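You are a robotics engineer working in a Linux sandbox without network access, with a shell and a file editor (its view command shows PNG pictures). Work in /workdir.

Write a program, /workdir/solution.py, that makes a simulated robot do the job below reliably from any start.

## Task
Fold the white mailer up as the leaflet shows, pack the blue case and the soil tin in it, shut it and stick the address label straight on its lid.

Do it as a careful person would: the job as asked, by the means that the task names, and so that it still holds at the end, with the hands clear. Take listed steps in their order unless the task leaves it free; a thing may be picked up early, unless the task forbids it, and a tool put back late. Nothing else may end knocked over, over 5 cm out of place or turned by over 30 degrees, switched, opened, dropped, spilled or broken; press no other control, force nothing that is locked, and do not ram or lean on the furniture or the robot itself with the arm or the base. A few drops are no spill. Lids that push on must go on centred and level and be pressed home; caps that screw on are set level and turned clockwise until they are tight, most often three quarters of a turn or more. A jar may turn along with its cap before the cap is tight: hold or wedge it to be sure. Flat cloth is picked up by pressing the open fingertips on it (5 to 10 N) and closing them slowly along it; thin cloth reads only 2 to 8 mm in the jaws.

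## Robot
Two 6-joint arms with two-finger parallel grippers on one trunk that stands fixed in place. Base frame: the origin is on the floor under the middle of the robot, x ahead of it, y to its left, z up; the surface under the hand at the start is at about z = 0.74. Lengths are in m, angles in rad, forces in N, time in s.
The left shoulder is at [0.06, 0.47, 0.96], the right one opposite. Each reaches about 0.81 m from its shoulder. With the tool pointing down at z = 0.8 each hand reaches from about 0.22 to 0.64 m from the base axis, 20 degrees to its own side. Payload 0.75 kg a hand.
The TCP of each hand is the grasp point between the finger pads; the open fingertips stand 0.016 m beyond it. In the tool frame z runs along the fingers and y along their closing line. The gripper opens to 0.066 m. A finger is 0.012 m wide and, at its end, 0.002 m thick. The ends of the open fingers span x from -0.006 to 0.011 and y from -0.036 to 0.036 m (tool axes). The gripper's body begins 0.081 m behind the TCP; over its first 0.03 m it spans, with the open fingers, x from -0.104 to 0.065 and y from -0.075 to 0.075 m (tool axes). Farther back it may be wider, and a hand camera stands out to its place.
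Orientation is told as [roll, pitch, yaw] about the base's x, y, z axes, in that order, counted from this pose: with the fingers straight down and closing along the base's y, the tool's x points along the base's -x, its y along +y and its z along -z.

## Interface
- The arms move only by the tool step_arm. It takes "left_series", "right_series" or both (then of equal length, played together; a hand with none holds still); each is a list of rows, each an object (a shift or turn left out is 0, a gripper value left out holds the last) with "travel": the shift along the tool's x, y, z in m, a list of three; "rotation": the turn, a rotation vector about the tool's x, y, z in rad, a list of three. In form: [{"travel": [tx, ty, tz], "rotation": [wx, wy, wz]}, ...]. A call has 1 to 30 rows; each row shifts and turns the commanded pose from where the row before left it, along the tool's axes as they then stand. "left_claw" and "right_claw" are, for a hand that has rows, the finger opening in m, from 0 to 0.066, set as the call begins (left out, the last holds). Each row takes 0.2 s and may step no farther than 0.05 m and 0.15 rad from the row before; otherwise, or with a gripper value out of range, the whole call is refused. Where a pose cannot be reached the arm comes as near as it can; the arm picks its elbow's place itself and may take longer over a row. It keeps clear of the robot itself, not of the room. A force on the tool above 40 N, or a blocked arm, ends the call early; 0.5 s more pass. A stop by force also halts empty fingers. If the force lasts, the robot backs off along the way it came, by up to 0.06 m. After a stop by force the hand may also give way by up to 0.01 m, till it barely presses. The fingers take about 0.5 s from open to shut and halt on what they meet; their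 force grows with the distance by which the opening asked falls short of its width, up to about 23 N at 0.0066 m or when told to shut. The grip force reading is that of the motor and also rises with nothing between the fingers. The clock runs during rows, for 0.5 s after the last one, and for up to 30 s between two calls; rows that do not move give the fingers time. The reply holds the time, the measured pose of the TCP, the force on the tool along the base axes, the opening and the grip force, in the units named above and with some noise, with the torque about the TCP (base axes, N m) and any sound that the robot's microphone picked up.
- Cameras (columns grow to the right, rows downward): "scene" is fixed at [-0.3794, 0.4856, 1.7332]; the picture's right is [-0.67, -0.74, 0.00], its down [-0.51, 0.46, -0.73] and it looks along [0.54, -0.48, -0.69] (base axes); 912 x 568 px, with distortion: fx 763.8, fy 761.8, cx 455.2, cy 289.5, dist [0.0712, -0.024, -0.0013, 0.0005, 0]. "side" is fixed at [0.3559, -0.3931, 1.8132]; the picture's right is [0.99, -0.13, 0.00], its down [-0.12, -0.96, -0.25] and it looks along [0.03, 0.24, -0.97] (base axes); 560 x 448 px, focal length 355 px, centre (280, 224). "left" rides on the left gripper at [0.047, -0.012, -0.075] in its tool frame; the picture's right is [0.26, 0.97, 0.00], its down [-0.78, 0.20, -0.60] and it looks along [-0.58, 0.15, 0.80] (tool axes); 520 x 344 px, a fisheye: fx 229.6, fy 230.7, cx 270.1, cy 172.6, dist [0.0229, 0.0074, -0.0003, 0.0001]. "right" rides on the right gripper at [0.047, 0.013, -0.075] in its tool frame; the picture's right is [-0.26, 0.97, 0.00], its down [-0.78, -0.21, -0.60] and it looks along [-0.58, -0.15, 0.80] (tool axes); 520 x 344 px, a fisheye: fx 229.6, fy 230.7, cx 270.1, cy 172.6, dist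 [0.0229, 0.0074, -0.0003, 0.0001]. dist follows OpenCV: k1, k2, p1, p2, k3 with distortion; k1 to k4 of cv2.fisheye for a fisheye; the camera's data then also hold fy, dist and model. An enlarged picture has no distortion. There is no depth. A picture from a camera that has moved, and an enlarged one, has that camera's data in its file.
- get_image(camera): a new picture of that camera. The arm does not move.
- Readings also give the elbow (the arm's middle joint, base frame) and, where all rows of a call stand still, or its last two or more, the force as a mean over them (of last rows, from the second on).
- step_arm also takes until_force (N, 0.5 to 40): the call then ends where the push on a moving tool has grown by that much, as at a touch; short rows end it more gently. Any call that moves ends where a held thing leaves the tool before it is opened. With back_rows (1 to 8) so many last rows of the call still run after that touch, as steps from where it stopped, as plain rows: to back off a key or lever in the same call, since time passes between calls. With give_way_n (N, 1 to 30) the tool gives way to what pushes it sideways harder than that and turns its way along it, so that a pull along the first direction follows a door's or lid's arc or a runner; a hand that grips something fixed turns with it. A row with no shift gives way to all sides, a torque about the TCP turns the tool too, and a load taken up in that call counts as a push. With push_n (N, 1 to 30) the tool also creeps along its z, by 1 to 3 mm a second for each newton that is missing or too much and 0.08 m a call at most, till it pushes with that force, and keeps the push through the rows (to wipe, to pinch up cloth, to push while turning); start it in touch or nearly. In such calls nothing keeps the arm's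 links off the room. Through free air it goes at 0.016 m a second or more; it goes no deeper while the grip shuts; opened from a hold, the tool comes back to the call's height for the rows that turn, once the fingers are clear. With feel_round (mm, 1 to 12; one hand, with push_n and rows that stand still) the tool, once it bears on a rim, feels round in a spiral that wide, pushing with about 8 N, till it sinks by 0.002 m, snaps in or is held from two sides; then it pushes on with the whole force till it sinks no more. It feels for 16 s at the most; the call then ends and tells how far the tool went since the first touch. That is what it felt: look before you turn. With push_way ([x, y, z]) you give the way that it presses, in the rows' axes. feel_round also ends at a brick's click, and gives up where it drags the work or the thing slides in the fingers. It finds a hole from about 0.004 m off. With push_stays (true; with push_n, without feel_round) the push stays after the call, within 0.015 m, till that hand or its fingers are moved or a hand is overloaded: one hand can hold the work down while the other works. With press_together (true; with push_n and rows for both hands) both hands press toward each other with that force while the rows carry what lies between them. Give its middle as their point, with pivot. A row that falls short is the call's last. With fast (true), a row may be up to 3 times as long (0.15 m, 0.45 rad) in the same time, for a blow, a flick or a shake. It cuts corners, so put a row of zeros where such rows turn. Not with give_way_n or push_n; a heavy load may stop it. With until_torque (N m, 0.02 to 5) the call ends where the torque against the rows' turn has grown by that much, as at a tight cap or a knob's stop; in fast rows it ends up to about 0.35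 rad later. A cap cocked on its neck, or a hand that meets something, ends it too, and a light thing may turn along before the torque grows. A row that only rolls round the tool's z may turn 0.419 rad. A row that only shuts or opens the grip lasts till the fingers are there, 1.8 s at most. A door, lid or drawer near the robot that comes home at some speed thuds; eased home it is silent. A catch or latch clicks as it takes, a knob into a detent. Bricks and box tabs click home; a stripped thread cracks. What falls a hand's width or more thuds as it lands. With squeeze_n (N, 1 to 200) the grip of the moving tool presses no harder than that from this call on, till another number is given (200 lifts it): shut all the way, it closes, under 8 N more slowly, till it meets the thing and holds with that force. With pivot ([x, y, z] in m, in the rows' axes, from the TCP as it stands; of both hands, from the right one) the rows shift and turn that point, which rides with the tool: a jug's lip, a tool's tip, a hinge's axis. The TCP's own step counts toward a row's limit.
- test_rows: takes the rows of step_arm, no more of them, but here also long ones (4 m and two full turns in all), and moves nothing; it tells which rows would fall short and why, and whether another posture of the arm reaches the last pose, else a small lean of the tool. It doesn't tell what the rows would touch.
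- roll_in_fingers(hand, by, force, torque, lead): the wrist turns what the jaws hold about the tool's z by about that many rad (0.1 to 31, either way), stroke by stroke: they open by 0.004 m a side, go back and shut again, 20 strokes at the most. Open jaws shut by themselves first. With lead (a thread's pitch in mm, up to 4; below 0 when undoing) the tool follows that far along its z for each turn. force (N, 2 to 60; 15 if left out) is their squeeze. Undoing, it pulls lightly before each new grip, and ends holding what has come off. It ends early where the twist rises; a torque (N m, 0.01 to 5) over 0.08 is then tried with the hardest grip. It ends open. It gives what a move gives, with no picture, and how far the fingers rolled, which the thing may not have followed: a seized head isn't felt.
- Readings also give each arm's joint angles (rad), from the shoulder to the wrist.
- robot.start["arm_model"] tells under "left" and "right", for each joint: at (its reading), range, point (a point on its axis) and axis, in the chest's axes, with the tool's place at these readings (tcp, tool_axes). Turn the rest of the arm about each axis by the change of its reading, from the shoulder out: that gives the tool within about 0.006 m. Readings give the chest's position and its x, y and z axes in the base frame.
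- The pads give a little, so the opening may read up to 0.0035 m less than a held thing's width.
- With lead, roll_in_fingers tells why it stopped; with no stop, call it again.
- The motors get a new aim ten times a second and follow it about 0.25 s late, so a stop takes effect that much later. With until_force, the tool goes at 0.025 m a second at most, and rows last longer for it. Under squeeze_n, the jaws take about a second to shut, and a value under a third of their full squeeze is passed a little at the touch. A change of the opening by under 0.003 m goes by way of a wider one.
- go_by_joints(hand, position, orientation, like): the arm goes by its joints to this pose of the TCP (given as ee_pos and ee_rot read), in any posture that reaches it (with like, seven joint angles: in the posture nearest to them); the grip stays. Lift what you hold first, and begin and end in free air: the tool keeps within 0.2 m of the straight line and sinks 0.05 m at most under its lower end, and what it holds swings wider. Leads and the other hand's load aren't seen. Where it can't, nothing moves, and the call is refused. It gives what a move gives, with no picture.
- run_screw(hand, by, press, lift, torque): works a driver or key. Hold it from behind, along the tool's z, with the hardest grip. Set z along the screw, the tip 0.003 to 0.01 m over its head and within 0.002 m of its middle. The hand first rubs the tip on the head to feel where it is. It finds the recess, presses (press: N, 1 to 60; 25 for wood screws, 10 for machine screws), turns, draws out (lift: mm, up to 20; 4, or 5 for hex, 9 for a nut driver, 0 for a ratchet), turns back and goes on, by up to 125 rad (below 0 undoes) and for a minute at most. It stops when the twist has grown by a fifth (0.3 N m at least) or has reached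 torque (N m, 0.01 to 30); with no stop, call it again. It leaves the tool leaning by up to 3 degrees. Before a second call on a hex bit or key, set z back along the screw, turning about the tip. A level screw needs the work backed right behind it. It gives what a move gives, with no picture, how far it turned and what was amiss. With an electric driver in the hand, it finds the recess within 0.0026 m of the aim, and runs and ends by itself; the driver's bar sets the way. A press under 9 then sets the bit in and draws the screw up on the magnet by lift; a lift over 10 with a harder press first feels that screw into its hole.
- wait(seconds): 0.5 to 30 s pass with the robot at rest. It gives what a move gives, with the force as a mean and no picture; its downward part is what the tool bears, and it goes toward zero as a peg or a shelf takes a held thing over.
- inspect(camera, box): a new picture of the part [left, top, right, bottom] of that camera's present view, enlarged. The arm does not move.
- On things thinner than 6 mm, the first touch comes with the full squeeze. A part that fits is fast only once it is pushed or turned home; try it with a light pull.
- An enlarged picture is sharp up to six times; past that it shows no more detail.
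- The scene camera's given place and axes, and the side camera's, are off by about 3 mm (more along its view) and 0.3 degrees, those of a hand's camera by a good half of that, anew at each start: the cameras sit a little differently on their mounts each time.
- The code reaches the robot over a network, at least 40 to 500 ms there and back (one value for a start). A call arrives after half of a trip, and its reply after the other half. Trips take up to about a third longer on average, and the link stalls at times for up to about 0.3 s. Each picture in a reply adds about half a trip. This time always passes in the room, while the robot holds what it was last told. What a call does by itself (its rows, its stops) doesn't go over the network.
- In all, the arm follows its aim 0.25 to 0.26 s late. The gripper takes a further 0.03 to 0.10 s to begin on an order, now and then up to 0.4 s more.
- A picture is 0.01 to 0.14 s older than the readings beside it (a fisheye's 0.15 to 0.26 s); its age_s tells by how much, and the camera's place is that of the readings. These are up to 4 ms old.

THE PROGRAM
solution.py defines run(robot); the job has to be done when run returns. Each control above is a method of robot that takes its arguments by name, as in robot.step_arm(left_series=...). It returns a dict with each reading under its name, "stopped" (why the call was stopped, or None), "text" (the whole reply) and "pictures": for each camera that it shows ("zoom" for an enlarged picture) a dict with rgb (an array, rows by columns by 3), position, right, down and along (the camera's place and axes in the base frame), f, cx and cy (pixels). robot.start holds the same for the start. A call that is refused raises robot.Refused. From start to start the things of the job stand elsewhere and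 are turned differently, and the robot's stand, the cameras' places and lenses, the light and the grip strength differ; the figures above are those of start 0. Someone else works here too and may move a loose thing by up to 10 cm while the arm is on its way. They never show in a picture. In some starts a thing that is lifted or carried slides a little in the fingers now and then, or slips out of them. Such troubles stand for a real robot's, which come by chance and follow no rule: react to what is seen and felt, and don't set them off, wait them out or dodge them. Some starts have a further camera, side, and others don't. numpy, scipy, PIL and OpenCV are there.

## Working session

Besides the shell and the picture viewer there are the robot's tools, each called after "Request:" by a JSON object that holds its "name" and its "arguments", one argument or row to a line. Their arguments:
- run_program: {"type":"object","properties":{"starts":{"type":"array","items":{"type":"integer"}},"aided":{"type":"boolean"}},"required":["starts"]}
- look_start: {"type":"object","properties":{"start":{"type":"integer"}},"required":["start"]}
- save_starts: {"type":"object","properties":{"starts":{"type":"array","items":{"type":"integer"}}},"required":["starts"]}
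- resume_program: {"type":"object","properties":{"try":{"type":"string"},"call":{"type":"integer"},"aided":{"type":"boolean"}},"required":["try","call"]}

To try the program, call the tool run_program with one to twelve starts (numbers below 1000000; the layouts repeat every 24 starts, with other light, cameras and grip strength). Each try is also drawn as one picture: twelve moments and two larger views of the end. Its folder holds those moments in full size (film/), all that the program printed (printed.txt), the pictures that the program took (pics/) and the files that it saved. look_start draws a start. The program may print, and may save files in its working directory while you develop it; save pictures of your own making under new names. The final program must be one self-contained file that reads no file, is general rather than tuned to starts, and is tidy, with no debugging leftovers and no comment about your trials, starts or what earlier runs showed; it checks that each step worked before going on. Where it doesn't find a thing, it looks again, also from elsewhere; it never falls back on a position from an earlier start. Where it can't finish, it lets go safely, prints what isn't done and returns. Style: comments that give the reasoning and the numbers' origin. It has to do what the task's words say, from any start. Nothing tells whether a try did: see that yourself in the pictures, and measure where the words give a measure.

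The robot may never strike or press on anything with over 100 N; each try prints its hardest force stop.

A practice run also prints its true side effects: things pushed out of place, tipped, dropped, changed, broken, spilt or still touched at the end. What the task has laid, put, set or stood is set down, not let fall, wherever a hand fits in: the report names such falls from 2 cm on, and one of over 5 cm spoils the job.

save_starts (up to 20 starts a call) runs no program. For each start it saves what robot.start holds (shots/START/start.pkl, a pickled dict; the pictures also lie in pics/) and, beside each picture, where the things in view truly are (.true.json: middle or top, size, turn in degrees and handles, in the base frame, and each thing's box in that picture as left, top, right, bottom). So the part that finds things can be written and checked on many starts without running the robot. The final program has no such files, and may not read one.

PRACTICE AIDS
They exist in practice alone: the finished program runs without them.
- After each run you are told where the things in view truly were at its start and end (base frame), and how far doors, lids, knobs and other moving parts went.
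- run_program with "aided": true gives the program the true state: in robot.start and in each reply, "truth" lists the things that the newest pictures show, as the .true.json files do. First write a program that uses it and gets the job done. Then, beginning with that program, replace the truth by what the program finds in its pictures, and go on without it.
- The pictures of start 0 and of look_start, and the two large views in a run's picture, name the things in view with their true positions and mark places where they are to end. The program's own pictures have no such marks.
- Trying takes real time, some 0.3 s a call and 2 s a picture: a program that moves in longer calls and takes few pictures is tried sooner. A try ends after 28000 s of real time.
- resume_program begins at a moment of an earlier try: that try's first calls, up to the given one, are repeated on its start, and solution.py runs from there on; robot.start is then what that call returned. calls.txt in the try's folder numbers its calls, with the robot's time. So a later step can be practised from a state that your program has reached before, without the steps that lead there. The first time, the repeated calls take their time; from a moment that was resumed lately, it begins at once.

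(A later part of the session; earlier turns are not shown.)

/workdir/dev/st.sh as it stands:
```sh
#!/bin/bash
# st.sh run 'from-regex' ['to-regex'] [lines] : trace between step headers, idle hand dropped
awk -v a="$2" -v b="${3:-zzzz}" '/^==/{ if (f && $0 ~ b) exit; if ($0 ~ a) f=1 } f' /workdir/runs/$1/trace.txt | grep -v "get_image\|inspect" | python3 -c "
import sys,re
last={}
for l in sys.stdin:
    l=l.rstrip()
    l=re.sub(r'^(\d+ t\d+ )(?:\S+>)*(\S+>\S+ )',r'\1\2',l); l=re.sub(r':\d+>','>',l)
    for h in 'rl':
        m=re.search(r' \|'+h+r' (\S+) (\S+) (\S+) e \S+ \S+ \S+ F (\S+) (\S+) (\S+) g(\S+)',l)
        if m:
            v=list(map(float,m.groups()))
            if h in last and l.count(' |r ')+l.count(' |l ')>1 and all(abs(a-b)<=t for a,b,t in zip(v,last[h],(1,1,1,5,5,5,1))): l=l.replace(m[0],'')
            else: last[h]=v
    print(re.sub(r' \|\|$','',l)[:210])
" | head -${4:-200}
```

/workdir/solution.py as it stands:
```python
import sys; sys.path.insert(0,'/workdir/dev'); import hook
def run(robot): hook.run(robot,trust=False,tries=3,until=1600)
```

View /workdir/runs/088_start245/film.png

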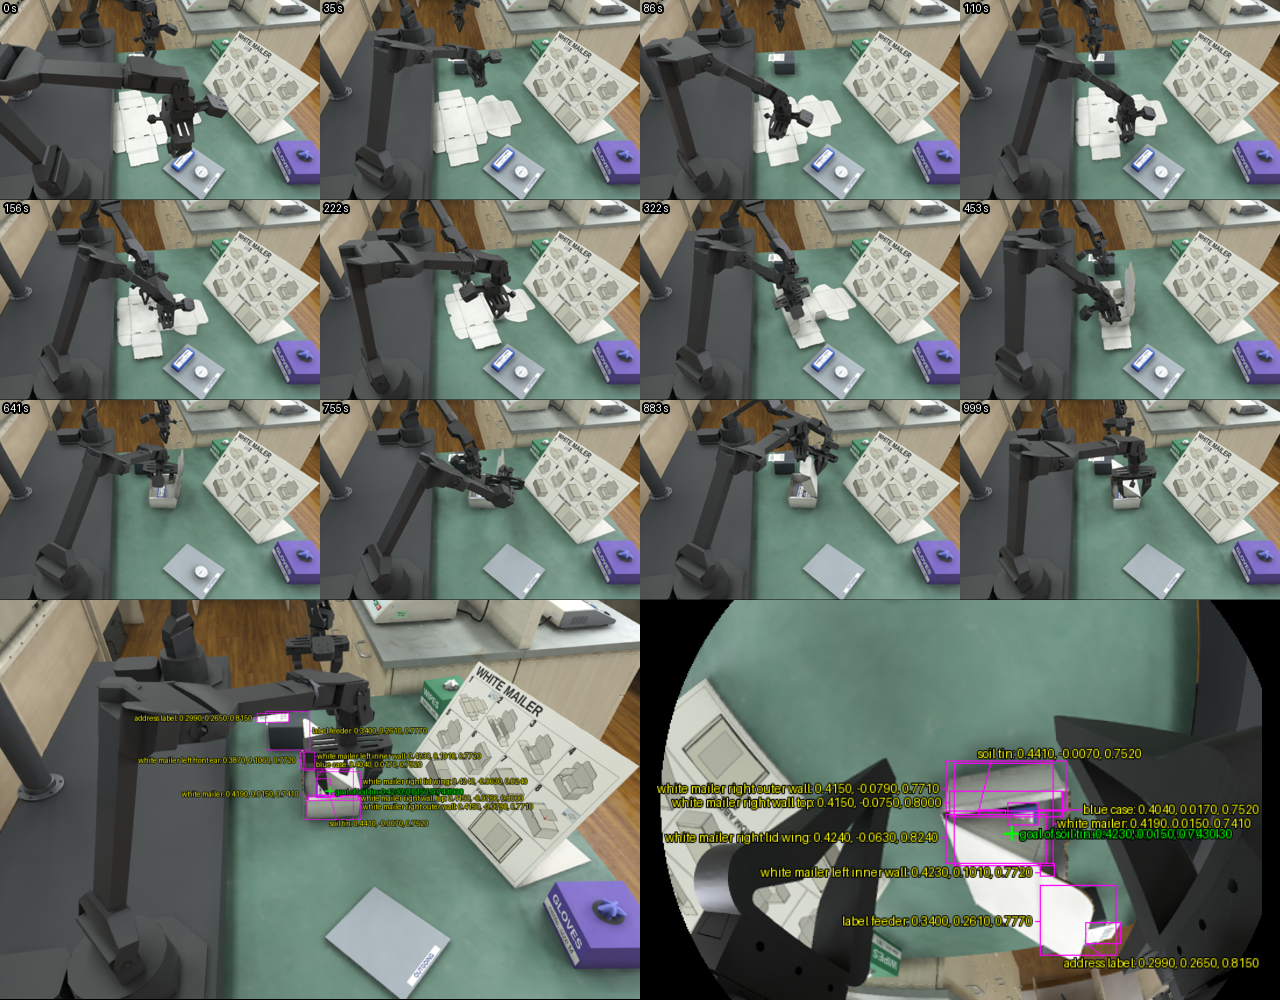

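```bash
cd /workdir; for r in 088_start121 088_start378 088_start527 087_start17 087_start12 087_start2 087_start16; do echo "#### $r"; dev/st.sh $r 'shut the lid' 'square|label' 40 | grep -E "shut:|LOOK|==|withdraw" | cut -c1-190; done; grep -E "lBE|END" runs/088_start245/trace.txt | tail -3
```

```text
#### 088_start121
== 561 t954 shut the lid
   LOOK 423 -13 -80 err [ 1.1  0.2 -0. ] agree 107/150 cpu 0.5
572 t977 shut:1610 |r -13 -25 156 e 2 5 1 F -2 3 0 g0.0 |l -32 51 95 e 0 2 -1 F 3 5 -1 g0.0 || L=36 T=69
573 t979 shut:1610 |r -12 -44 101 e 3 4 -2 F -1 -3 3 g0.0 |l -33 38 90 e -1 1 1 F 2 6 2 g0.0 || L=56 T=109
574 t981 shut:1610 |r -10 -45 84 e 5 5 -2 F 1 -4 2 g0.0 |l -35 36 83 e -3 3 -1 F -1 4 8 g0.0 || L=66 T=116
575 t982 shut:1610 |r -12 -48 68 e 3 5 -2 F -1 -4 0 g0.0 |l -33 30 77 e -1 1 -3 F 1 4 8 g0.0 || box 423 -17 -79 L=78
576 t984 shut:1610 |r -11 -49 57 e 4 5 0 F -1 -4 0 g0.0 |l -34 28 73 e -2 1 -4 F 1 4 7 g0.0 || box 425 -17 -76 L=85 T=112
577 t985 shut:1615 |r -14 -57 62 e 1 3 3 F -3 2 -2 g0.0 |l -32 19 63 e 0 -6 -4 F 0 1 13 g0.0 || box 427 -17 -75 L=98 T=89
578 t987 shut:1616 |r -17 -87 85 e -2 2 3 F -2 2 -2 g0.0
579 t988 shut:1618 |r 23 -86 135 e -2 3 3 F -2 3 -1 g0.0 |l -92 25 145 e 0 1 2 F 2 3 -1 g0.0 || T=80
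   LOOK 429 -14 -75 err [ 1.8  0.8 -0.3] L=94(98) agree 178/222 cpu 0.5
#### 088_start378
== 547 t869 shut the lid
   LOOK 420 18 -100 err [ 1.4 -0.2 -0.2] agree 94/133 cpu 0.4
559 t891 shut:1610 |r -13 -20 155 e 2 7 1 F -6 1 2 g0.0 |l -32 52 98 e 0 0 2 F 2 8 -1 g0.0 || L=33 T=74
560 t893 shut:1610 |r -12 -34 104 e 3 9 -5 F -1 -5 3 g0.0 |l -34 43 95 e -2 2 5 F 1 8 2 g0.0 || L=47 T=116
561 t895 shut:1610 |r -9 -33 86 e 6 13 -5 F -1 -4 2 g0.0 |l -35 41 91 e -3 4 5 F 0 8 4 g0.0 || box 433 13 -94 L=58
562 t896 shut:1610 |r -11 -37 70 e 4 13 -5 F 0 -4 2 g0.0 |l -35 36 84 e -3 2 2 F 2 8 3 g0.0 || box 434 14 -93 L=71
563 t897 shut:1610 |r -9 -38 58 e 6 13 -5 F 1 -5 1 g0.0 |l -35 33 79 e -3 2 1 F 3 7 2 g0.0 || L=79
564 t899 shut:1615 |r -13 -53 64 e 2 4 -1 F -5 1 -2 g0.0 |l -34 25 64 e -2 -2 -4 F 0 3 13 g0.0 || box 434 15 -92 L=98 T=80
565 t900 shut:1616 |r -14 -84 86 e 1 2 -2 F -5 1 -2 g0.0
566 t902 shut:1618 |r 23 -84 139 e -2 2 1 F -4 1 -1 g0.0 |l -95 31 146 e -3 4 2 F 1 4 -1 g0.0
567 t904 withdraw>fly:945 |r 206 -16 176 e -4 4 6 F -3 2 -1 g0.0
   LOOK 428 16 -92 err [-1.5  1.6  0.1] L=92(98) agree 159/181 cpu 0.4 WRONG
#### 088_start527
== 548 t909 shut the lid
   LOOK 433 -37 -81 err [1.1 0.6 0.2] agree 112/152 cpu 0.4
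559 t931 shut:1610 |r -12 -27 152 e 3 2 -3 F -2 2 1 g0.0 |l -32 51 94 e 0 2 -3 F 4 5 -2 g0.0 || L=37 T=72
560 t934 shut:1610 |r -11 -47 98 e 4 2 -4 F 0 -4 3 g0.0 |l -33 37 87 e -1 1 -2 F 3 5 2 g0.0 || L=60 T=104
561 t935 shut:1610 |r -9 -46 81 e 6 5 -4 F 0 -3 2 g0.0 |l -34 34 83 e -2 2 -1 F 2 7 4 g0.0 || L=68 T=113
562 t936 shut:1610 |r -7 -48 66 e 8 5 -3 F 1 -1 0 g0.0 |l -35 28 73 e -3 -1 -7 F 1 2 4 g0.0 || box 440 -42 -73 L=85 T=100
563 t938 shut:1610 |r -9 -46 59 e 6 8 2 F 4 -5 10 g0.0 |l -31 16 68 e 1 -11 -8 F 1 1 4 g0.0 || box 444 -41 -72 L=92 T=84
564 t939 shut:1615 |r -12 -54 61 e 3 7 2 F -2 2 -1 g0.0 |l -32 14 62 e 0 -10 -5 F -2 -3 15 g0.0 || L=99 T=80
565 t941 shut:1616 |r -16 -89 78 e -1 1 -3 F -2 2 -2 g0.0 |l -30 18 62 e 2 -6 -1 F 2 2 16 g0.0
566 t943 shut:1618 |r 23 -90 130 e -2 -1 -1 F -3 2 -2 g0.0 |l -94 24 138 e -2 0 -5 F 3 3 -2 g0.0
   LOOK 447 -36 -72 err [1.7 0.5 0.2] L=95(99) agree 156/190 cpu 0.5
#### 087_start17
== 582 t1025 shut the lid
   LOOK 411 -26 -90 err [-0.7 -0.7 -0.1] agree 131/148 cpu 0.3
592 t1046 shut:1605 |r -13 -22 155 e 2 4 -1 F -4 2 2 g0.0 |l -33 53 96 e -1 1 -1 F 3 5 0 g0.0 || L=35 T=71
593 t1049 shut:1605 |r -12 -41 104 e 3 5 -2 F 0 -3 3 g0.0 |l -33 41 90 e -1 2 0 F 3 7 2 g0.0 || L=55 T=109
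594 t1050 shut:1605 |r -11 -41 87 e 4 7 -2 F 0 -4 2 g0.0 |l -35 39 87 e -3 4 1 F 2 7 4 g0.0 || L=60 T=116
595 t1052 shut:1605 |r -12 -47 71 e 3 4 -2 F 0 -4 1 g0.0 |l -35 33 79 e -3 1 -2 F 1 4 7 g0.0 || box 413 -25 -89 L=75
596 t1053 shut:1605 |r -11 -48 59 e 4 5 -2 F 0 -4 1 g0.0 |l -34 31 74 e -2 2 -3 F 2 5 8 g0.0 || L=83
597 t1055 shut:1610 |r -15 -57 62 e 0 1 0 F -3 2 -1 g0.0 |l -31 21 63 e 1 -5 -5 F 1 1 12 g0.0 || box 417 -27 -87 L=99 T=80
598 t1056 shut:1611 |r -16 -87 84 e -1 0 -1 F -3 1 -1 g0.0
599 t1058 shut:1613 |r 25 -88 135 e 0 0 0 F -3 2 -1 g0.0 |l -92 28 143 e 0 3 -1 F 2 3 -1 g0.0
600 t1061 withdraw>fly:943 |r 209 -21 171 e -1 -1 1 F -2 2 -1 g0.0
   LOOK 417 -27 -87 err [ 0.6  0.5 -0.2] L=90(99) agree 135/153 cpu 0.5 WRONG
#### 087_start12
== 592 t1041 shut the lid
   LOOK 409 -30 -81 err [ 0.1 -1.5 -0.3] agree 172/215 cpu 0.4
602 t1064 shut:1605 |r -12 -27 154 e 3 3 0 F -3 2 1 g0.0 |l -32 51 94 e 0 1 -2 F 2 4 0 g0.0 || T=71 L=36
603 t1067 shut:1605 |r -11 -43 104 e 4 2 -2 F 0 -3 2 g0.0 |l -32 39 89 e 0 0 0 F 2 6 2 g0.0 || T=105 L=56
604 t1068 shut:1605 |r -8 -43 87 e 7 6 -1 F 0 -3 1 g0.0 |l -34 38 86 e -2 3 1 F 2 6 4 g0.0 || T=114 L=60
605 t1070 shut:1605 |r -9 -47 71 e 6 4 -1 F 0 -3 0 g0.0 |l -33 32 79 e -1 0 -2 F 0 4 7 g0.0 || L=75
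606 t1071 shut:1605 |r -9 -49 59 e 6 4 -1 F 0 -4 1 g0.0 |l -32 28 74 e 0 -1 -3 F 1 4 8 g0.0 || box 411 -27 -80 L=83
607 t1073 shut:1610 |r -13 -60 64 e 2 -1 2 F -2 3 -1 g0.0 |l -32 20 63 e 0 -6 -4 F 1 0 13 g0.0 || box 413 -26 -79 T=80 L=99
608 t1075 shut:1611 |r -14 -88 86 e 1 -1 1 F -3 2 -2 g0.0 |l -30 21 63 e 2 -5 0 F 0 0 16 g0.0
609 t1076 shut:1613 |r 26 -88 135 e 1 0 0 F -2 3 -1 g0.0 |l -91 27 142 e 1 1 -2 F 2 2 -1 g0.0
610 t1079 withdraw>fly:943 |r 210 -21 171 e 0 -1 1 F -1 2 -2 g0.0
   LOOK 413 -28 -79 err [ 0.8  0.2 -0.3] L=95(99) agree 99/132 cpu 0.4
#### 087_start2
== 543 t1142 shut the lid
   LOOK 404 -3 -102 err [-2.3  0.4  0.3] agree 124/143 cpu 0.4
555 t1170 shut:1605 |r -13 -25 152 e 2 4 -1 F 0 -1 3 g0.0 |l -32 51 96 e 0 1 0 F 1 3 -2 g0.0 || L=35 T=77
556 t1173 shut:1605 |r -11 -37 105 e 4 7 -2 F -1 -3 3 g0.0 |l -33 42 91 e -1 2 1 F 2 8 2 g0.0 || L=52 T=111
557 t1175 shut:1605 |r -13 -39 90 e 2 8 0 F 4 -4 2 g0.0 |l -34 39 88 e -2 3 2 F 1 8 4 g0.0 || L=58 T=116
558 t1177 shut:1605 |r -11 -43 72 e 4 7 -2 F -1 -5 1 g0.0 |l -34 33 82 e -2 0 1 F 1 6 4 g0.0 || L=71
559 t1179 shut:1605 |r -11 -44 61 e 4 8 -1 F 0 -3 0 g0.0 |l -34 31 76 e -2 0 -2 F 1 6 3 g0.0 || box 406 -5 -100 L=81
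560 t1180 shut:1610 |r -14 -57 63 e 1 1 -1 F -3 0 -1 g0.0 |l -33 24 64 e -1 -4 -4 F -1 0 13 g0.0 || box 406 -5 -99 L=99 T=80
561 t1182 shut:1611 |r -14 -87 84 e 1 0 -2 F -4 1 -2 g0.0
562 t1184 shut:1613 |r 26 -87 135 e 1 0 -1 F -4 1 -2 g0.0 |l -93 28 146 e -1 2 2 F 1 4 -1 g0.0
563 t1187 withdraw>fly:943 |r 211 -21 171 e 1 -1 1 F -3 1 0 g0.0
   LOOK 408 -4 -99 err [-1.8  1.3 -0.1] L=91(98) agree 173/189 cpu 0.5 WRONG
#### 087_start16
== 636 t924 shut the lid
   LOOK 401 12 -90 err [0.6 0.2 0.2] agree 125/150 cpu 0.4
648 t945 shut:1605 |r -12 -27 152 e 3 4 1 F -5 2 2 g0.0 |l -32 51 98 e 0 1 2 F 2 5 -1 g0.0 || L=37 T=70
649 t947 shut:1605 |r -11 -41 104 e 4 4 -1 F -1 -2 4 g0.0 |l -33 40 92 e -1 1 3 F 1 6 1 g0.0 || L=54 T=109
650 t948 shut:1605 |r -11 -42 88 e 4 6 -1 F 0 -5 2 g0.0 |l -35 38 88 e -3 3 2 F 2 6 4 g0.0 || L=61 T=116
651 t950 shut:1605 |r -10 -45 72 e 5 7 -1 F -1 -5 1 g0.0 |l -34 34 80 e -2 2 -1 F 1 3 8 g0.0 || box 398 13 -87 L=76
652 t951 shut:1605 |r -10 -45 61 e 5 7 0 F -1 -5 0 g0.0 |l -34 32 77 e -2 3 -1 F 2 7 7 g0.0 || L=81
653 t952 shut:1610 |r -14 -56 63 e 1 2 1 F -4 2 -2 g0.0 |l -31 21 65 e 1 -6 -3 F 1 1 13 g0.0 || box 400 13 -85 L=99 T=80
654 t954 shut:1611 |r -15 -86 86 e 0 1 1 F -4 1 -1 g0.0
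655 t955 shut:1613 |r 25 -86 135 e 0 1 0 F -4 1 -1 g0.0 |l -91 30 146 e 1 4 2 F 1 3 -2 g0.0
656 t958 withdraw>fly:943 |r 211 -21 171 e 1 -1 1 F -2 2 0 g0.0
   LOOK 405 11 -86 err [-0.5  1.6 -0. ] L=94(99) agree 170/189 cpu 0.3
316 t471 roll_first:1374>roll:1334>first_sweep:1290 |r 88 20 38 e -1 -2 0 F 5 0 0 g2.0 |l -47 -22 96 e 6 -9 5 F -7 -4 1 g60.3 || box 355 -94 -90 tilt1 lBE=93 lR=12 lO=91 lI=23 lFE=92 rBE=97
322 t480 roll_first:1374>roll:1335>second_sweep:1298 |r 88 20 37 e 2 -2 -1 F -1 2 2 g2.0 |l -99 -10 63 e -3 1 2 F -6 -3 2 g65.5 || lBE=90 lR=45 lO=90 lI=21
END calls 657 t 999 pics 187 lBE=90 lW=102 lR=80 lO=90 lI=99 BW=84 L=54 lFE=90 rI=99 rR=80 rO=90 rBE=90 rFE=90 rW=103 FW=84
```

```bash
cd /workdir; cat src/p9*.py
```

```text
# ---------------------------------------------------------------------------------------------
# The job
# ---------------------------------------------------------------------------------------------

# Where the left hand looks at the blank from (the right one mirrors it): place, fingers, closing
# line and mount. They differ in every joint, so that each joint's reading error can be told apart.
LOOKOUTS = (((330, 170, 150), (0, -0.3, -1), X, -Y), ((430, 120, 130), (0.25, -0.25, -1), Y, -X),
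            ((300, 70, 140), (0.1, 0, -1), Y, X), ((400, 200, 170), (0, -0.8, -0.6), X, Y),
            ((330, 130, 130), (-0.3, 0.25, -1), Y, X), ((400, 30, 130), (0.3, -0.4, -1), Y, X))


def survey(rig):
    """Finds the blank, calibrates arms and cameras on its outline, and maps what stands round it."""
    for camera in rig.cameras.values():
        camera.error[:] = 0
    for hand in rig.hands.values():
        hand.offset[:] = 0
        rig.take_aim(hand, rig.parking(hand))
        hand.goal = hand.pose()
        rig.park(hand)
    wide = [rig.picture(name) for name in rig.wide]
    rig.mailer = measure(wide, rig.mailer.but(dict(x=380, y=0)), span=260, swing=180)
    rig.look()
    views = [view for view in (rig.zoom(name, rig.mailer.points()) for name in rig.wide) if view]
    for s, hand in rig.hands.items():
        views.append(rig.picture(hand.name))
        for lookout in LOOKOUTS:
            place, fingers, closing, bulk = np.array(lookout) * (1, -s, 1)
            rig.fly(hand, rig.frame.inverse() @ Pose(place, tool(fingers, closing, bulk)))
            views.append(rig.picture(hand.name))
        wide += [rig.picture(name) for name in rig.wide]        # now the arm hides other things
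        rig.park(hand)
    rig.look_again(4)
    fit(views, rig.mailer, dict(x=10, y=10, yaw=2), (40, 30, 20, 12, 8, 5, 3, 3, 2), calibrate=True)
    for hand in rig.hands.values():
        found, shown = agreement([view for view in views if view.camera.hand is hand], rig.mailer)
        rig.require(found > max(0.55 * shown, 150), f"the {hand.name} hand's pictures of the blank do not agree")
    views = wide + [view for view in views if view.camera.hand]
    for thing, side in ((rig.case, 1), (rig.label, -1)):
        score, thing.frame = spot(views, thing, (430, -320 * side), 300, thing.frame.p[2])
        rig.require(score > 0.3, f"the {thing.name} is not to be seen")
    # The tin shares the case's board. A closer look will confirm it.
    rig.tin.frame = spot(views, rig.tin, rig.case.frame.p, 110, BOARD)[1]
    rig.ground.carve(views + list(rig.wide.values()), rig.mailer, rig.case, rig.label)
    rig.look()


# `ways` are the choices for what happens at the mailer; `fetch` comes before that, elsewhere.
# Afterwards the `creases` are measured, `check` looks at the loose things, and `done` judges.
# `ahead` has to fit at the same place, since the mailer is hard to take hold of in between.
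Step = namedtuple("Step", "name ways done creases fetch check ahead", defaults=((), None, None, None))


def steps_of_job():
    def bend(name, ways, least, *creases):
        return Step(name, ways, lambda rig: all(rig.mailer[crease] > least for crease in creases), creases)

    def pack(name):
        def with_thing(function):
            return lambda rig: function(rig, getattr(rig, name))
        return Step(f"pack the {name}", [with_thing(set_down)], with_thing(lambda rig, thing: thing.placed), (),
                    with_thing(pick_up), with_thing(check_packed))

    word, steps = {1: "right", -1: "left"}, []
    walls, wings = ([(name, s) for s in SIDES] for name in ("outer", "wing"))
    for s in SIDES:
        steps += [bend(f"lift the {word[s]} back ear", [partial(prise, side=h, flap=BACK_EAR[s], slant=12) for h in (s, -s)],
                       4, ("back ear", s)),
                  bend(f"lift the {word[s]} side wall", [partial(prise, side=s, flap=INNER[s])], 4, ("inner", s)),
                  bend(f"fold the {word[s]} back ear", [partial(fold_back_ear, s=s)], 68, ("back ear", s))]
    steps += [bend("lift the front wall", [partial(prise, side=s, flap=FRONT[s], pinch=13.5) for s in (-1, 1)], 4, "front"),
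              bend("fold the front wall", [partial(fold_front, s=s) for s in (-1, 1)], 74, "front")]
    steps += [bend(f"fold the {word[s]} front ear", [partial(fold_front_ear, s=s)], 68, ("front ear", s)) for s in (-1, 1)]
    return steps + [
        Step("roll one side wall", [partial(roll_first, s=s) for s in SIDES], lambda rig: len(open_sides(rig)) < 2,
             ("back", *walls)),
        Step("roll the other side wall", [roll_second], lambda rig: not open_sides(rig), walls),
        pack("case"), pack("tin"),
        bend("crease the tuck flap", [crease_tuck], 40, "tuck"),
        Step("crease the wings and the lid", [crease_wings],
             lambda rig: rig.mailer["lid"] > 10 and min(rig.mailer[wing] for wing in wings) > 72,
             ("back", "lid", *wings), ahead=shut),
        bend("shut the lid", [shut], 84, "lid"),
        Step("square the walls", [square_up], lambda rig: rig.squared or rig.label.placed, ("lid",)),
        Step("stick the label on", [lay_label], lambda rig: rig.label.placed, (), fetch_label, check_labelled),
        Step("wipe the label down", [wipe_label], lambda rig: rig.wiped),
        Step("square the walls again", [square_up], lambda rig: rig.wiped and rig.squared, ("lid",))]


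def put_back(rig):
    hand, thing, taken, _ = rig.load
    pose = rig.frame.inverse() @ taken
    rig.fly(hand, pose + 35 * Z)
    press(rig, hand.to(pose, push=-2 * Z))
    rig.load = None
    let_go(rig, hand, min(hand.gap + 16, 66))


def back_off(rig, trouble):
    """Gets the hands free of the card after a setback."""
    if rig.load and (isinstance(trouble, Slipped) or rig.load.hand.gap < rig.load.thing.size[2] - 1):
        under = rig.load.hand.pose().p * (1, 1, 0)
        if rig.load.thing is not rig.label:
            rig.load.thing.frame = Pose(under + support(rig, under) * Z, rig.load.thing.frame.R)
        rig.load = None
    for hand in rig.hands.values():
        hand.goal, loaded = hand.pose(), rig.load and rig.load.hand is hand
        if cKDTree(rig.mailer.points()).query(hand.goal.p)[0] < 50 or hand.goal.p[2] < 60:
            with suppress(Setback):
                let_go(rig, hand, None if loaded else min(hand.gap + 14, 66), 55)
    if rig.load and rig.load.thing is not rig.label:
        put_back(rig)
    for hand in sorted(rig.hands.values(), key=lambda hand: -hand.goal.p[2]):     # the upper may bar the lower's way
        with suppress(Setback):
            rig.fly(hand, rig.frame.inverse() @ rig.parking(hand))


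def review(rig, step):
    """Sees what a step did. If that is a surprise, the hands' cameras look from both sides as well."""
    expected, sure = rig.mailer, False
    with suppress(Setback):
        sure = rig.look(*step.creases)
    if not sure:
        for s, hand in rig.hands.items():
            place = (np.clip(rig.mailer["x"], 300, 420), rig.mailer["y"] - 210 * s, 180)
            rig.fly(hand, rig.frame.inverse() @ Pose(place, tool(-Z, X, s * Y)), claw=66)
        rig.mailer = rig.mailer.but({crease: expected[crease] for crease in step.creases})
        rig.look(*step.creases, hands=rig.hands.values())
    if step.check and not rig.load:
        step.check(rig)
        rig.withdraw()


def work(rig, steps):
    """Takes the first step that isn't done, until none is left or one has failed too often."""
    tries = Counter()
    while todo := [step for step in steps if not step.done(rig)]:
        step = todo[0]
        rig.attempt = tries[step.name]
        tries[step.name] += 1
        if rig.attempt == 6:
            raise Stuck(f"six tries did not {step.name}")
        try:
            way = step.ways[0] if rig.load else make_room(rig, todo)
            if step.fetch and not rig.load:
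                step.fetch(rig)
            way(rig)
            rig.withdraw()
            review(rig, step)
        except Setback as trouble:
            print(f"Trying again to {step.name}: {trouble}.")
            for mend in (partial(back_off, rig, trouble), partial(review, rig, step)):
                with suppress(Setback):
                    mend()


def run(robot):
    rig, steps = Rig(robot), steps_of_job()
    try:
        for last in (False, False, True):
            try:
                survey(rig)
                break
            except Setback as trouble:
                if last:
                    raise Stuck(trouble)
        work(rig, steps)
    except Stuck as trouble:
        print(f"Giving up: {trouble}. Not done: {', '.join(step.name for step in steps if not step.done(rig))}.")
    with suppress(Setback):
        if rig.load:
            put_back(rig)
        for hand in rig.hands.values():
            rig.park(hand)
```

```bash
cd /workdir; cp -r src /tmp/src_088; cat dev/ed.py; cat dev/build.py; grep -n "def go" -A62 src/p5*.py; grep -n "def lean" -A14 src/*.py; cat dev/mock.py | head -70
```

```text
import glob
def sub(p,*pairs):
    p=glob.glob('/workdir/src/'+p+'*')[0] if '/' not in p else p; s=open(p).read()
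    for a,b in zip(pairs[::2],pairs[1::2]):
        assert s.count(a)==1,(p,a,s.count(a)); s=s.replace(a,b)
    open(p,'w').write(s)
def cut(p,a,b,new):
    "replace from the start of a up to the start of b (None: the end)"
    p=glob.glob('/workdir/src/'+p+'*')[0]; s=open(p).read(); assert s.count(a)==1,(a,s.count(a)); i=s.index(a); j=len(s) if b is None else s.index(b,i+1)
    open(p,'w').write(s[:i]+new+s[j:])
import glob,types,sys
def text(): return ''.join(open(f).read() for f in sorted(glob.glob('/workdir/src/p*.py'))).rstrip()+'\n'
def module():
    if 'sol' in sys.modules: return sys.modules['sol']
    m=types.ModuleType('sol'); sys.modules['sol']=m; t=text()
    import linecache; linecache.cache['sol.py']=(len(t),None,t.splitlines(True),'sol.py')
    exec(compile(t,'sol.py','exec'),m.__dict__); return m
if __name__=='__main__': open('/workdir/solution.py','w').write(text())
76:    def goal(self, hand):
77-        return self.frame.inverse() @ hand.goal
78-
79-    def where(self, hand):
80-        return self.frame.inverse() @ hand.pose()
81-
82:    def go(self, *moves, step=30, swing=6.3, hold=0, **options):
83-        """Moves the hands together along straight lines: `step` mm and `swing` degrees a row."""
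84-        paths = {}
85-        for move in moves:
86-            path = [move.hand.goal]
87-            for pose in move.poses:
88-                path += path[-1].line(self.frame @ pose, step, swing)
89-            paths[move] = stack(path)
90-        count = max(1, *(len(path.p) - 1 for path in paths.values()))
91-        self.follow(paths, np.r_[sweep(0, 1, 1 / (count - 0.5)), np.ones(hold)], **options)
92-
93-    def follow(self, paths, times, ramp=False, squeeze=None, free=False):
94-        """Plays paths at the given shares of their length. With `ramp`, pushes change gradually."""
95-        aims, orders = {}, {"squeeze_n": squeeze} if squeeze else {}
96-        for (hand, _, claw, push, contact), path in paths.items():
97-            if hand.leeway(path).min() < min(-5, hand.leeway(path[0]) - 1):
98-                raise Setback(f"the {hand.name} hand cannot reach")
99-            q = np.transpose([np.interp(times, np.linspace(0, 1, len(path.p)), joint) for joint in hand.joints(path).T])
100-            before, hand.push = hand.push, hand.push if push is None else self.frame.R @ push
101-            aims[hand] = hand.aims(q, [before + (hand.push - before) * (u if ramp else 1) for u in times], contact)
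102-            hand.goal = path[-1]
103-            if claw is not None:
104-                hand.claw, orders[hand.name + "_claw"] = claw, claw / 1e3
105-        self.play(aims, orders)
106-        for hand in aims if free else ():
107-            hand.learn()
108-
109-    def play(self, aims, orders):
110-        """Sends the aims as rows, within step_arm's limits of 50 mm, 0.15 rad and 30 rows."""
111-        rows, at = [], [hand.aim for hand in aims]
112-        for poses in zip(*aims.values()):
113-            count = max(len(a.line(b, 45, 8.4)) for a, b in zip(at, poses))
114-            rows += zip(*[[Pose(a.p + u * (b.p - a.p), a.R @ rotation(u * rotvec(a.R.T @ b.R)))
115-                           for u in np.arange(1, count + 1) / count] for a, b in zip(at, poses)])
116-            at = poses
117-        for first in range(0, len(rows), 30):
118-            for hand, poses in zip(aims, zip(*rows[first:first + 30])):
119-                steps = [(a @ Pose(-TIP)).inverse() @ b @ Pose(-TIP) for a, b in zip((hand.aim,) + poses, poses)]
120-                orders[hand.name + "_series"] = [dict(travel=list(s.p / 1e3), rotation=list(rotvec(s.R))) for s in steps]
121-                hand.aim = poses[-1]
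122-            try:
123-                reply = self.note(self.robot.step_arm(**orders))
124-            except self.robot.Refused as refusal:
125-                reply = dict(self.note(self.robot.wait(seconds=0.5)), stopped=str(refusal))
126-            stop = reply["stopped"] or next((line for line in reply["text"].splitlines()
127-                                             if "out of reach" in line or "would meet" in line), None)
128-            if not stop:
129-                continue
130-            slipped = "held thing" in stop
131-            if slipped and not self.load:
132-                # Card that slides off a fingertip ends the call too, and does no harm.
133-                row = re.search(r"row (\d+)", stop)
134-                left = rows[min(first + (int(row[1]) if row else 30), len(rows)) - 1:]
135-                for hand in sorted(self.hands.values(), key=lambda hand: hand in aims):
136-                    wanted = dict(zip(aims, left[0])).get(hand, hand.aim)
137-                    hand.rest()
138-                    self.take_aim(hand, wanted)
139-                return self.play(dict(zip(aims, zip(*left))), orders) if len(left) > 1 else None
140-            for hand in self.hands.values():
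141-                hand.rest()
142-                hand.goal, hand.push = hand.pose(), ZERO
143-                self.take_aim(hand, hand.aim)
144-            raise (Slipped if slipped else Setback)(stop)
src/p6_folding.py:15:def lean(side, out=0, forward=0, closing=X, bulk=-Y):
src/p6_folding.py-16-    """Tool axes for fingers that point down, with the hand leaning out to its side and forward."""
src/p6_folding.py-17-    return turn(X, forward) @ turn(Y, side * out) @ tool(-Z, closing, bulk)
src/p6_folding.py-18-
src/p6_folding.py-19-
src/p6_folding.py-20-def on(rig, panel, point, angles=None):
src/p6_folding.py-21-    """A panel's frame at a point of it, as it stands or with some creases at other angles."""
src/p6_folding.py-22-    return rig.mailer.but(angles or {}).folds()[panel] @ Pose(point)
src/p6_folding.py-23-
src/p6_folding.py-24-
src/p6_folding.py-25-def hover(move, height=70):
src/p6_folding.py-26-    return move.hand.to(move.poses[0] + height * Z, claw=move.claw)
src/p6_folding.py-27-
src/p6_folding.py-28-
src/p6_folding.py-29-def press(rig, *moves):
"""kinematic dry run: python errors, times and clearances"""
import sys; sys.path.insert(0,'/workdir/dev')
from plan_test import *
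import traceback
k=int(sys.argv[1]); r=fake(k); st=r.robot.start
class M:
    class Refused(Exception): pass
    start=st; t=0; n=0; pics=0; worst={}
    P={h.name:h.told@Pose(-TIP) for h in r.hands.values()}; G=dict(left=66,right=66)
    def reply(s):
        s.n+=1; o=dict(stopped=None,text='')
        for h,p in s.P.items(): o.update({h+'_ee_pos':(p.p+TABLE)/1e3,h+'_ee_rot':Rotation.from_matrix(p.R@DOWN).as_euler('xyz'),h+'_finger_gap':s.G[h]/1e3,h+'_joint angles':[0]*7})
        return o
    def wait(s,seconds): s.t+=seconds+.3; return s.reply()
    def go_by_joints(s,hand,position,orientation,like): s.t+=2; s.P[hand]=Pose(1e3*np.array(position)-TABLE,Rotation.from_euler('xyz',orientation).as_matrix()@DOWN); return s.reply()
    def step_arm(s,**k):
        n=len(k.get('left_series') or k['right_series']); s.t+=.2*n+.9
        where='>'.join(f'{f.name}:{f.lineno}' for f in traceback.extract_stack() if f.filename=='sol.py' and f.name not in('run','work','play','follow','go','<lambda>'))
        for i in range(n):
            for h in s.P:
                if h+'_series' in k:
                    row=k[h+'_series'][i]; assert np.linalg.norm(row['travel'])<.05 and np.linalg.norm(row['rotation'])<.15,where
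                    s.P[h]=s.P[h]@Pose(1e3*np.array(row['travel']),rotation(row['rotation'])); s.G[h]=1e3*k.get(h+'_claw',s.G[h]/1e3)
            C={h:(s.P[h]@Pose(TIP))(gripper_points(s.G[h])) for h in s.P}; nb=len(GRIPPER); m=cKDTree(r.mailer.points())
            d=dict(hands=cKDTree(C['left']).query(C['right'],distance_upper_bound=30)[0].min())
            for h in C:
                if h+'_series' in k:
                    d[h+' body-card']=m.query(C[h][-nb:],distance_upper_bound=30)[0].min(); d[h+' body-ground']=r.ground.above(C[h][-nb:]).min()+6
                    if 'fly' in where: d[h+' fly']=min(m.query(C[h],distance_upper_bound=30)[0].min(),r.ground.above(C[h]).min()+6)
            for a,v in d.items():
                if v<12: s.worst[where,a]=min(v,s.worst.get((where,a),99))
        return s.reply()
m=r.robot=M()
for h in r.hands.values(): h.lag[:]=0; h.lag_doubt[:]=0
Hand.learn=lambda h:None; S.STIFFNESS=S.STIFFNESS*1e3
def look(x,*c,hands=()): m.pics+=1+len(hands); x.frame=x.mailer.frame(); return True
def fnd(x,t,hand): m.pics+=3
Rig.look=look; Rig.require=lambda *a:None; S.find=fnd; Rig.zoom=lambda *a:None
def cl(x): x.label.placed=True
S.check_labelled=cl
room=S.make_room
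def mr(x,steps):
    print(f'{m.n} t{m.t:.0f} pics {m.pics} {steps[0].name}',place_of(x))
    for (w,a),v in m.worst.items(): print('      ',w,a,round(v))
    m.worst.clear(); return room(x,steps)
S.make_room=mr
for h in r.hands.values(): r.park(h)
S.work(r,S.steps_of_job())
for h in r.hands.values(): r.park(h)
print(m.n,m.t,m.pics,m.worst)
```

```bash
cd /workdir; sed -n 1,75p src/p5*.py; grep -n "def approach" -A32 src/p5*.py; cat dev/hook.py | head -90
```

```text
# ---------------------------------------------------------------------------------------------
# Motion
# ---------------------------------------------------------------------------------------------

class Ground:
    """How high things may stand on and round the table, on a grid in the room."""

    CELL, CORNER, SIZE = 5.0, np.array([50.0, -750.0]), (170, 300)

    def __init__(self):
        self.cells = np.c_[self.CORNER + self.CELL * grid(*map(np.arange, self.SIZE)), np.zeros(np.prod(self.SIZE))]
        self.table = np.ones(self.SIZE, np.uint8)
        self.settle(self.unseen())

    def unseen(self):
        """What is not known to be free counts as low in the hands' reach, and as tall beyond it."""
        return np.where(self.cells[:, 0] > 620, 330.0, 85.0)

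    def carve(self, views, mailer, case, label):
        """A cell is free if it shows green in some picture, lies under the blank or is off the table."""
        free = cKDTree(mailer.points()).query(self.cells, distance_upper_bound=8)[0] < 8
        for view in views:
            near = np.linalg.norm(self.cells - view.pose().p, axis=1) < (450 if view.camera.hand else np.inf)
            free |= near & (view.sample(self.cells, view.green)[0] > 0.6)
        free, speck = free.reshape(self.SIZE).astype(np.uint8), np.ones((3, 3))
        _, patches = cv2.connectedComponents(cv2.morphologyEx(free, cv2.MORPH_OPEN, speck))
        largest = patches == 1 + np.bincount(patches.ravel())[1:].argmax()
        self.table = cv2.fillConvexPoly(np.zeros_like(free), cv2.convexHull(cv2.findNonZero(largest.astype(np.uint8))), 1)
        taken = cv2.erode(self.table, speck, iterations=3) & (1 - free)
        taken = cv2.morphologyEx(taken, cv2.MORPH_OPEN, speck, iterations=3).ravel()
        heights = np.where(np.linalg.norm(self.cells - case.frame.p, axis=1) < 155, BOARD + case.size[2], self.unseen())
        # The feeder is a block 120 mm square, with its middle 41 mm behind the label's.
        feeder = np.abs(label.frame.inverse()(self.cells)[:, :2] - (0, 41)).max(1)
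        self.settle(np.where(feeder < 100, FEEDER * (feeder < 60), taken * heights))

    def settle(self, heights):
        """Takes over heights, adds the robot's own plate, and widens all by a margin of 10 mm."""
        heights = np.where(self.cells[:, 0] < 162, np.maximum(heights, 100), heights)
        self.heights = cv2.dilate(heights.reshape(self.SIZE), cv2.getStructuringElement(cv2.MORPH_ELLIPSE, (5, 5)))

    def cell(self, points):
        cell = np.clip(np.rint((points[..., :2] - self.CORNER) / self.CELL).astype(int), 0, np.subtract(self.SIZE, 1))
        return cell[..., 0], cell[..., 1]

    def above(self, points):
        """How far points lie over what may stand there."""
        return points[..., 2] - self.heights[self.cell(points)]


class Slipped(Setback):
    """What the hand held has left it."""


Load = namedtuple("Load", "hand thing taken points")        # the hand's pose on taking it; points in its frame


class Rig:
    """The hands and the cameras. Moves are given in `frame`, which is mostly the mailer's."""

    def __init__(self, robot):
        self.robot, self.frame = robot, Pose()
        self.hands = {s: Hand(robot.start, s) for s in SIDES}
        self.cameras = {hand.name: Camera(hand) for hand in self.hands.values()}
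        self.wide = {}      # the fixed cameras' whole pictures
        for name, picture in robot.start["pictures"].items():
            if name not in self.cameras:
                self.cameras[name] = Camera()
                self.wide[name] = View(picture, self.cameras[name])
        self.ground = Ground()
        self.mailer = Shape(mailer_panels(), CARD, x=380)
        self.case, self.tin, self.label = loose_things()
        self.load = None
        self.clicks = self.attempt = 0
        self.squared = self.wiped = False

276:    def approach(self, *moves, creases=()):
277-        """Flies hands to poses just short of the mailer, and follows a small shift of it."""
278-        for move in moves:
279-            self.fly(move.hand, move.poses[0], move.claw)
280-        self.look_again(15, *creases, hands=[move.hand for move in moves])
281-        self.arrive(*moves)
282-
283-    def expect(self, angles):
284-        self.mailer = self.mailer.but(angles)
285-
286-    def require(self, condition, trouble):
287-        if not condition:
288-            raise Setback(trouble)
"""dev only: runs src with logging, checkpoints and optional truth correction"""
import sys,pickle,time,glob,traceback,os; sys.path.insert(0,'/workdir/dev')
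import build; S=build.module()
import numpy as np, cv2
np.set_printoptions(suppress=True,precision=1,linewidth=200)
NAMES={'back wall':'back','front wall':'front','lid':'lid','tuck flap':'tuck','lid tuck flap':'tuck'}
for w,s in (('right',1),('left',-1)):
    for a,b in (('outer wall','outer'),('wall top','rim'),('inner wall','inner'),('back ear','back ear'),('front ear','front ear'),('lid wing','wing')): NAMES[f'{w} {a}']=(b,s)
def short(k): return {'back':'BW','front':'FW','lid':'L','tuck':'T'}.get(k,k) if isinstance(k,str) else 'rl'[k[1]<0]+{'outer':'O','rim':'R','inner':'I','back ear':'BE','front ear':'FE','wing':'W'}[k[0]]
def getstate(v):
    d={k:getattr(v,k) for k in('camera','shake','lens','told','q') if hasattr(v,k)}; d['png']=cv2.imencode('.png',v.rgb,[cv2.IMWRITE_PNG_COMPRESSION,1])[1]; return d
def setstate(v,d):
    S.View.__init__(v,dict(position=[0,0,0],right=S.X,down=S.Y,along=S.Z,rgb=cv2.imdecode(d.pop('png'),1)),S.Camera()); v.__dict__.update(d)
S.View.__getstate__=getstate; S.View.__setstate__=setstate
S.Rig.__getstate__=lambda r:{k:v for k,v in r.__dict__.items() if k!='robot'}
def I(v): return ' '.join(str(int(round(x))) for x in v)
class Spy:
    def __init__(s,robot,n=0):
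        s.r=robot; s.start=robot.start; s.Refused=robot.Refused; s.n=n; s.T={}; s.things={}; s.rig=None; s.t=robot.start.get('t',0); s.f=open('trace.txt','w'); s.shown={}; s.take(robot.start); s.views=[]; s.pics=0
    def take(s,r):
        for t in r.get('truth',[]):
            n=t['name']
            if 'now' in t and n.startswith('white mailer '): s.T[NAMES.get(n[13:],n)]=(t['now'],s.n)
            s.things[n]=dict(t,n=s.n)
    def place(s):
        T=s.things; m=T.get('white mailer')
        if not m: return None
        P=[(0,0)];W=[m['centre'][:2]]
        for n,p in(('left outer wall',(-93,0)),('right outer wall',(93,0)),('front wall',(0,-59)),('back wall',(0,59))):
            t=T.get('white mailer '+n)
            if t and t['n']==m['n']: P.append(p);W.append(t['pivot'][:2])
        P=np.array(P)@[1,1j];W=np.array(W)@[1e3,1e3j]
        e=((W-W.mean())*np.conj(P-P.mean())).sum()+4000*np.exp(1j*np.radians(m['yaw']));e/=abs(e);o=W.mean()-e*P.mean()
        return np.array([o.real,o.imag,np.degrees(np.angle(e))])
    def log(s,x,show=False):
        s.f.write(x+'\n'); s.f.flush()
        if show: print(x)
    def __getattr__(s,name):
        fn=getattr(s.r,name)
        def call(**k):
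            where=[f'{f.name}:{f.lineno}' for f in traceback.extract_stack() if f.filename=='sol.py' and f.name not in('run','work','play','follow','go','<lambda>','<listcomp>','<genexpr>','picture','zoom')]
            try: r=fn(**k)
            except s.Refused as e: s.log(f'-- REFUSED {name} {where} {e}',True); raise
            s.n+=1; s.take(r); s.t=r.get('t',s.t)
            if name in('get_image','inspect'): s.pics+=1; s.log(f'{s.n} {name} {k["camera"]}'); return r
            o=f'{s.n} t{s.t:.0f} '+'>'.join(where[-3:]); g=s.rig
            if g:
                for h in g.hands.values():
                    if h.name+'_series' in k or k.get('hand')==h.name or np.abs(h.push).sum():
                        h.read(r); p=g.where(h).p; o+=f' |{h.name[0]} {I(p)} e {I(p-g.goal(h).p)} F {I(g.frame.R.T@r[h.name+"_wrist_force"])} g{h.gap:.1f}'
            p=s.place(); o+=' ||'
            if p is not None and (np.abs(p-s.shown.get('p',0))>(1.5,1.5,.8)).any(): s.shown['p']=p; o+=f' box {I(p)}'
            if p is not None and s.things['white mailer']['tilt']: o+=f' tilt{s.things["white mailer"]["tilt"]}'
            for c,(v,n) in s.T.items():
                if abs(v-s.shown.get(c,0))>1.5: s.shown[c]=v; o+=f' {short(c)}={v:.0f}'
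            s.log(o)
            for l in r['text'].split('\n'):
                if l and not l.startswith(('t:','left_','right_','chest','left joints','right joints','stops so far')): s.log('   >> '+l[:200])
            return r
        return call
class Done(Exception): pass
def run(robot,trust=False,tries=3,upto=None,resume=None,start=None,until=1e9,before=None,n0=None):
    open('sol.py','w').write(build.text()); spy=Spy(robot,n0 or (resume[1] if resume else 0)); count={}
    R=S.Rig; init,look,picture,zoom,find,room,fit,backoff=R.__init__,R.look,R.picture,R.zoom,S.find,S.make_room,S.fit,S.back_off
    def _init(r,robot): init(r,robot); spy.rig=r
    def keep(f):
        def g(r,*a):
            v=f(r,*a)
            if v: v.n=spy.n; spy.views.append(v)
            return v
        return g
    def dump(kind,**k): pickle.dump(dict(k,views=spy.views,T=spy.T,place=spy.place(),things=spy.things,n=spy.n),open(f'{kind}{spy.n}.pkl','wb'))
    def _look(r,*creases,**k):
        spy.views=[]; prior=r.mailer; t0=time.process_time(); err=None
        sure=False
        try: sure=look(r,*creases,**k)
        except S.Setback as e: err=e
        dump('look',prior=prior,creases=creases,got=r.mailer,hands=[h.name for h in k.get('hands',())])
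        p=spy.place(); o=f'   LOOK {I(S.place_of(r))}'+(' FAILED' if err else '' if sure else ' unsure'); fix={}
        if p is not None and r.hands[1].offset.any():
            if not hasattr(r,'gauge'): r.gauge=np.clip(S.wrap(S.place_of(r)-p,np.array([1e4,1e4,360])),-12,12); o+=f' GAUGE {r.gauge}'
            p=p+r.gauge; d=S.wrap(S.place_of(r)-p,np.array([1e4,1e4,360])); o+=f' err {d}'
            if err or (np.abs(d)>(9,9,3)).any(): fix.update(zip(('x','y','yaw'),p))
        for c in creases:
            o+=f' {short(c)}={r.mailer[c]:.0f}'
            if c in spy.T:
                v,n=spy.T[c]; o+=f'({v:.0f}{"?" if n<spy.n-3 else ""})'
                if abs(v-r.mailer[c])>5 and n>=spy.n-(12 if err else 4): fix[c]=v
        a,b=S.agreement(spy.views,r.mailer); o+=f' agree {a:.0f}/{b} cpu {time.process_time()-t0:.1f}'
        spy.log(o+(' WRONG' if fix else ''),bool(fix))
```

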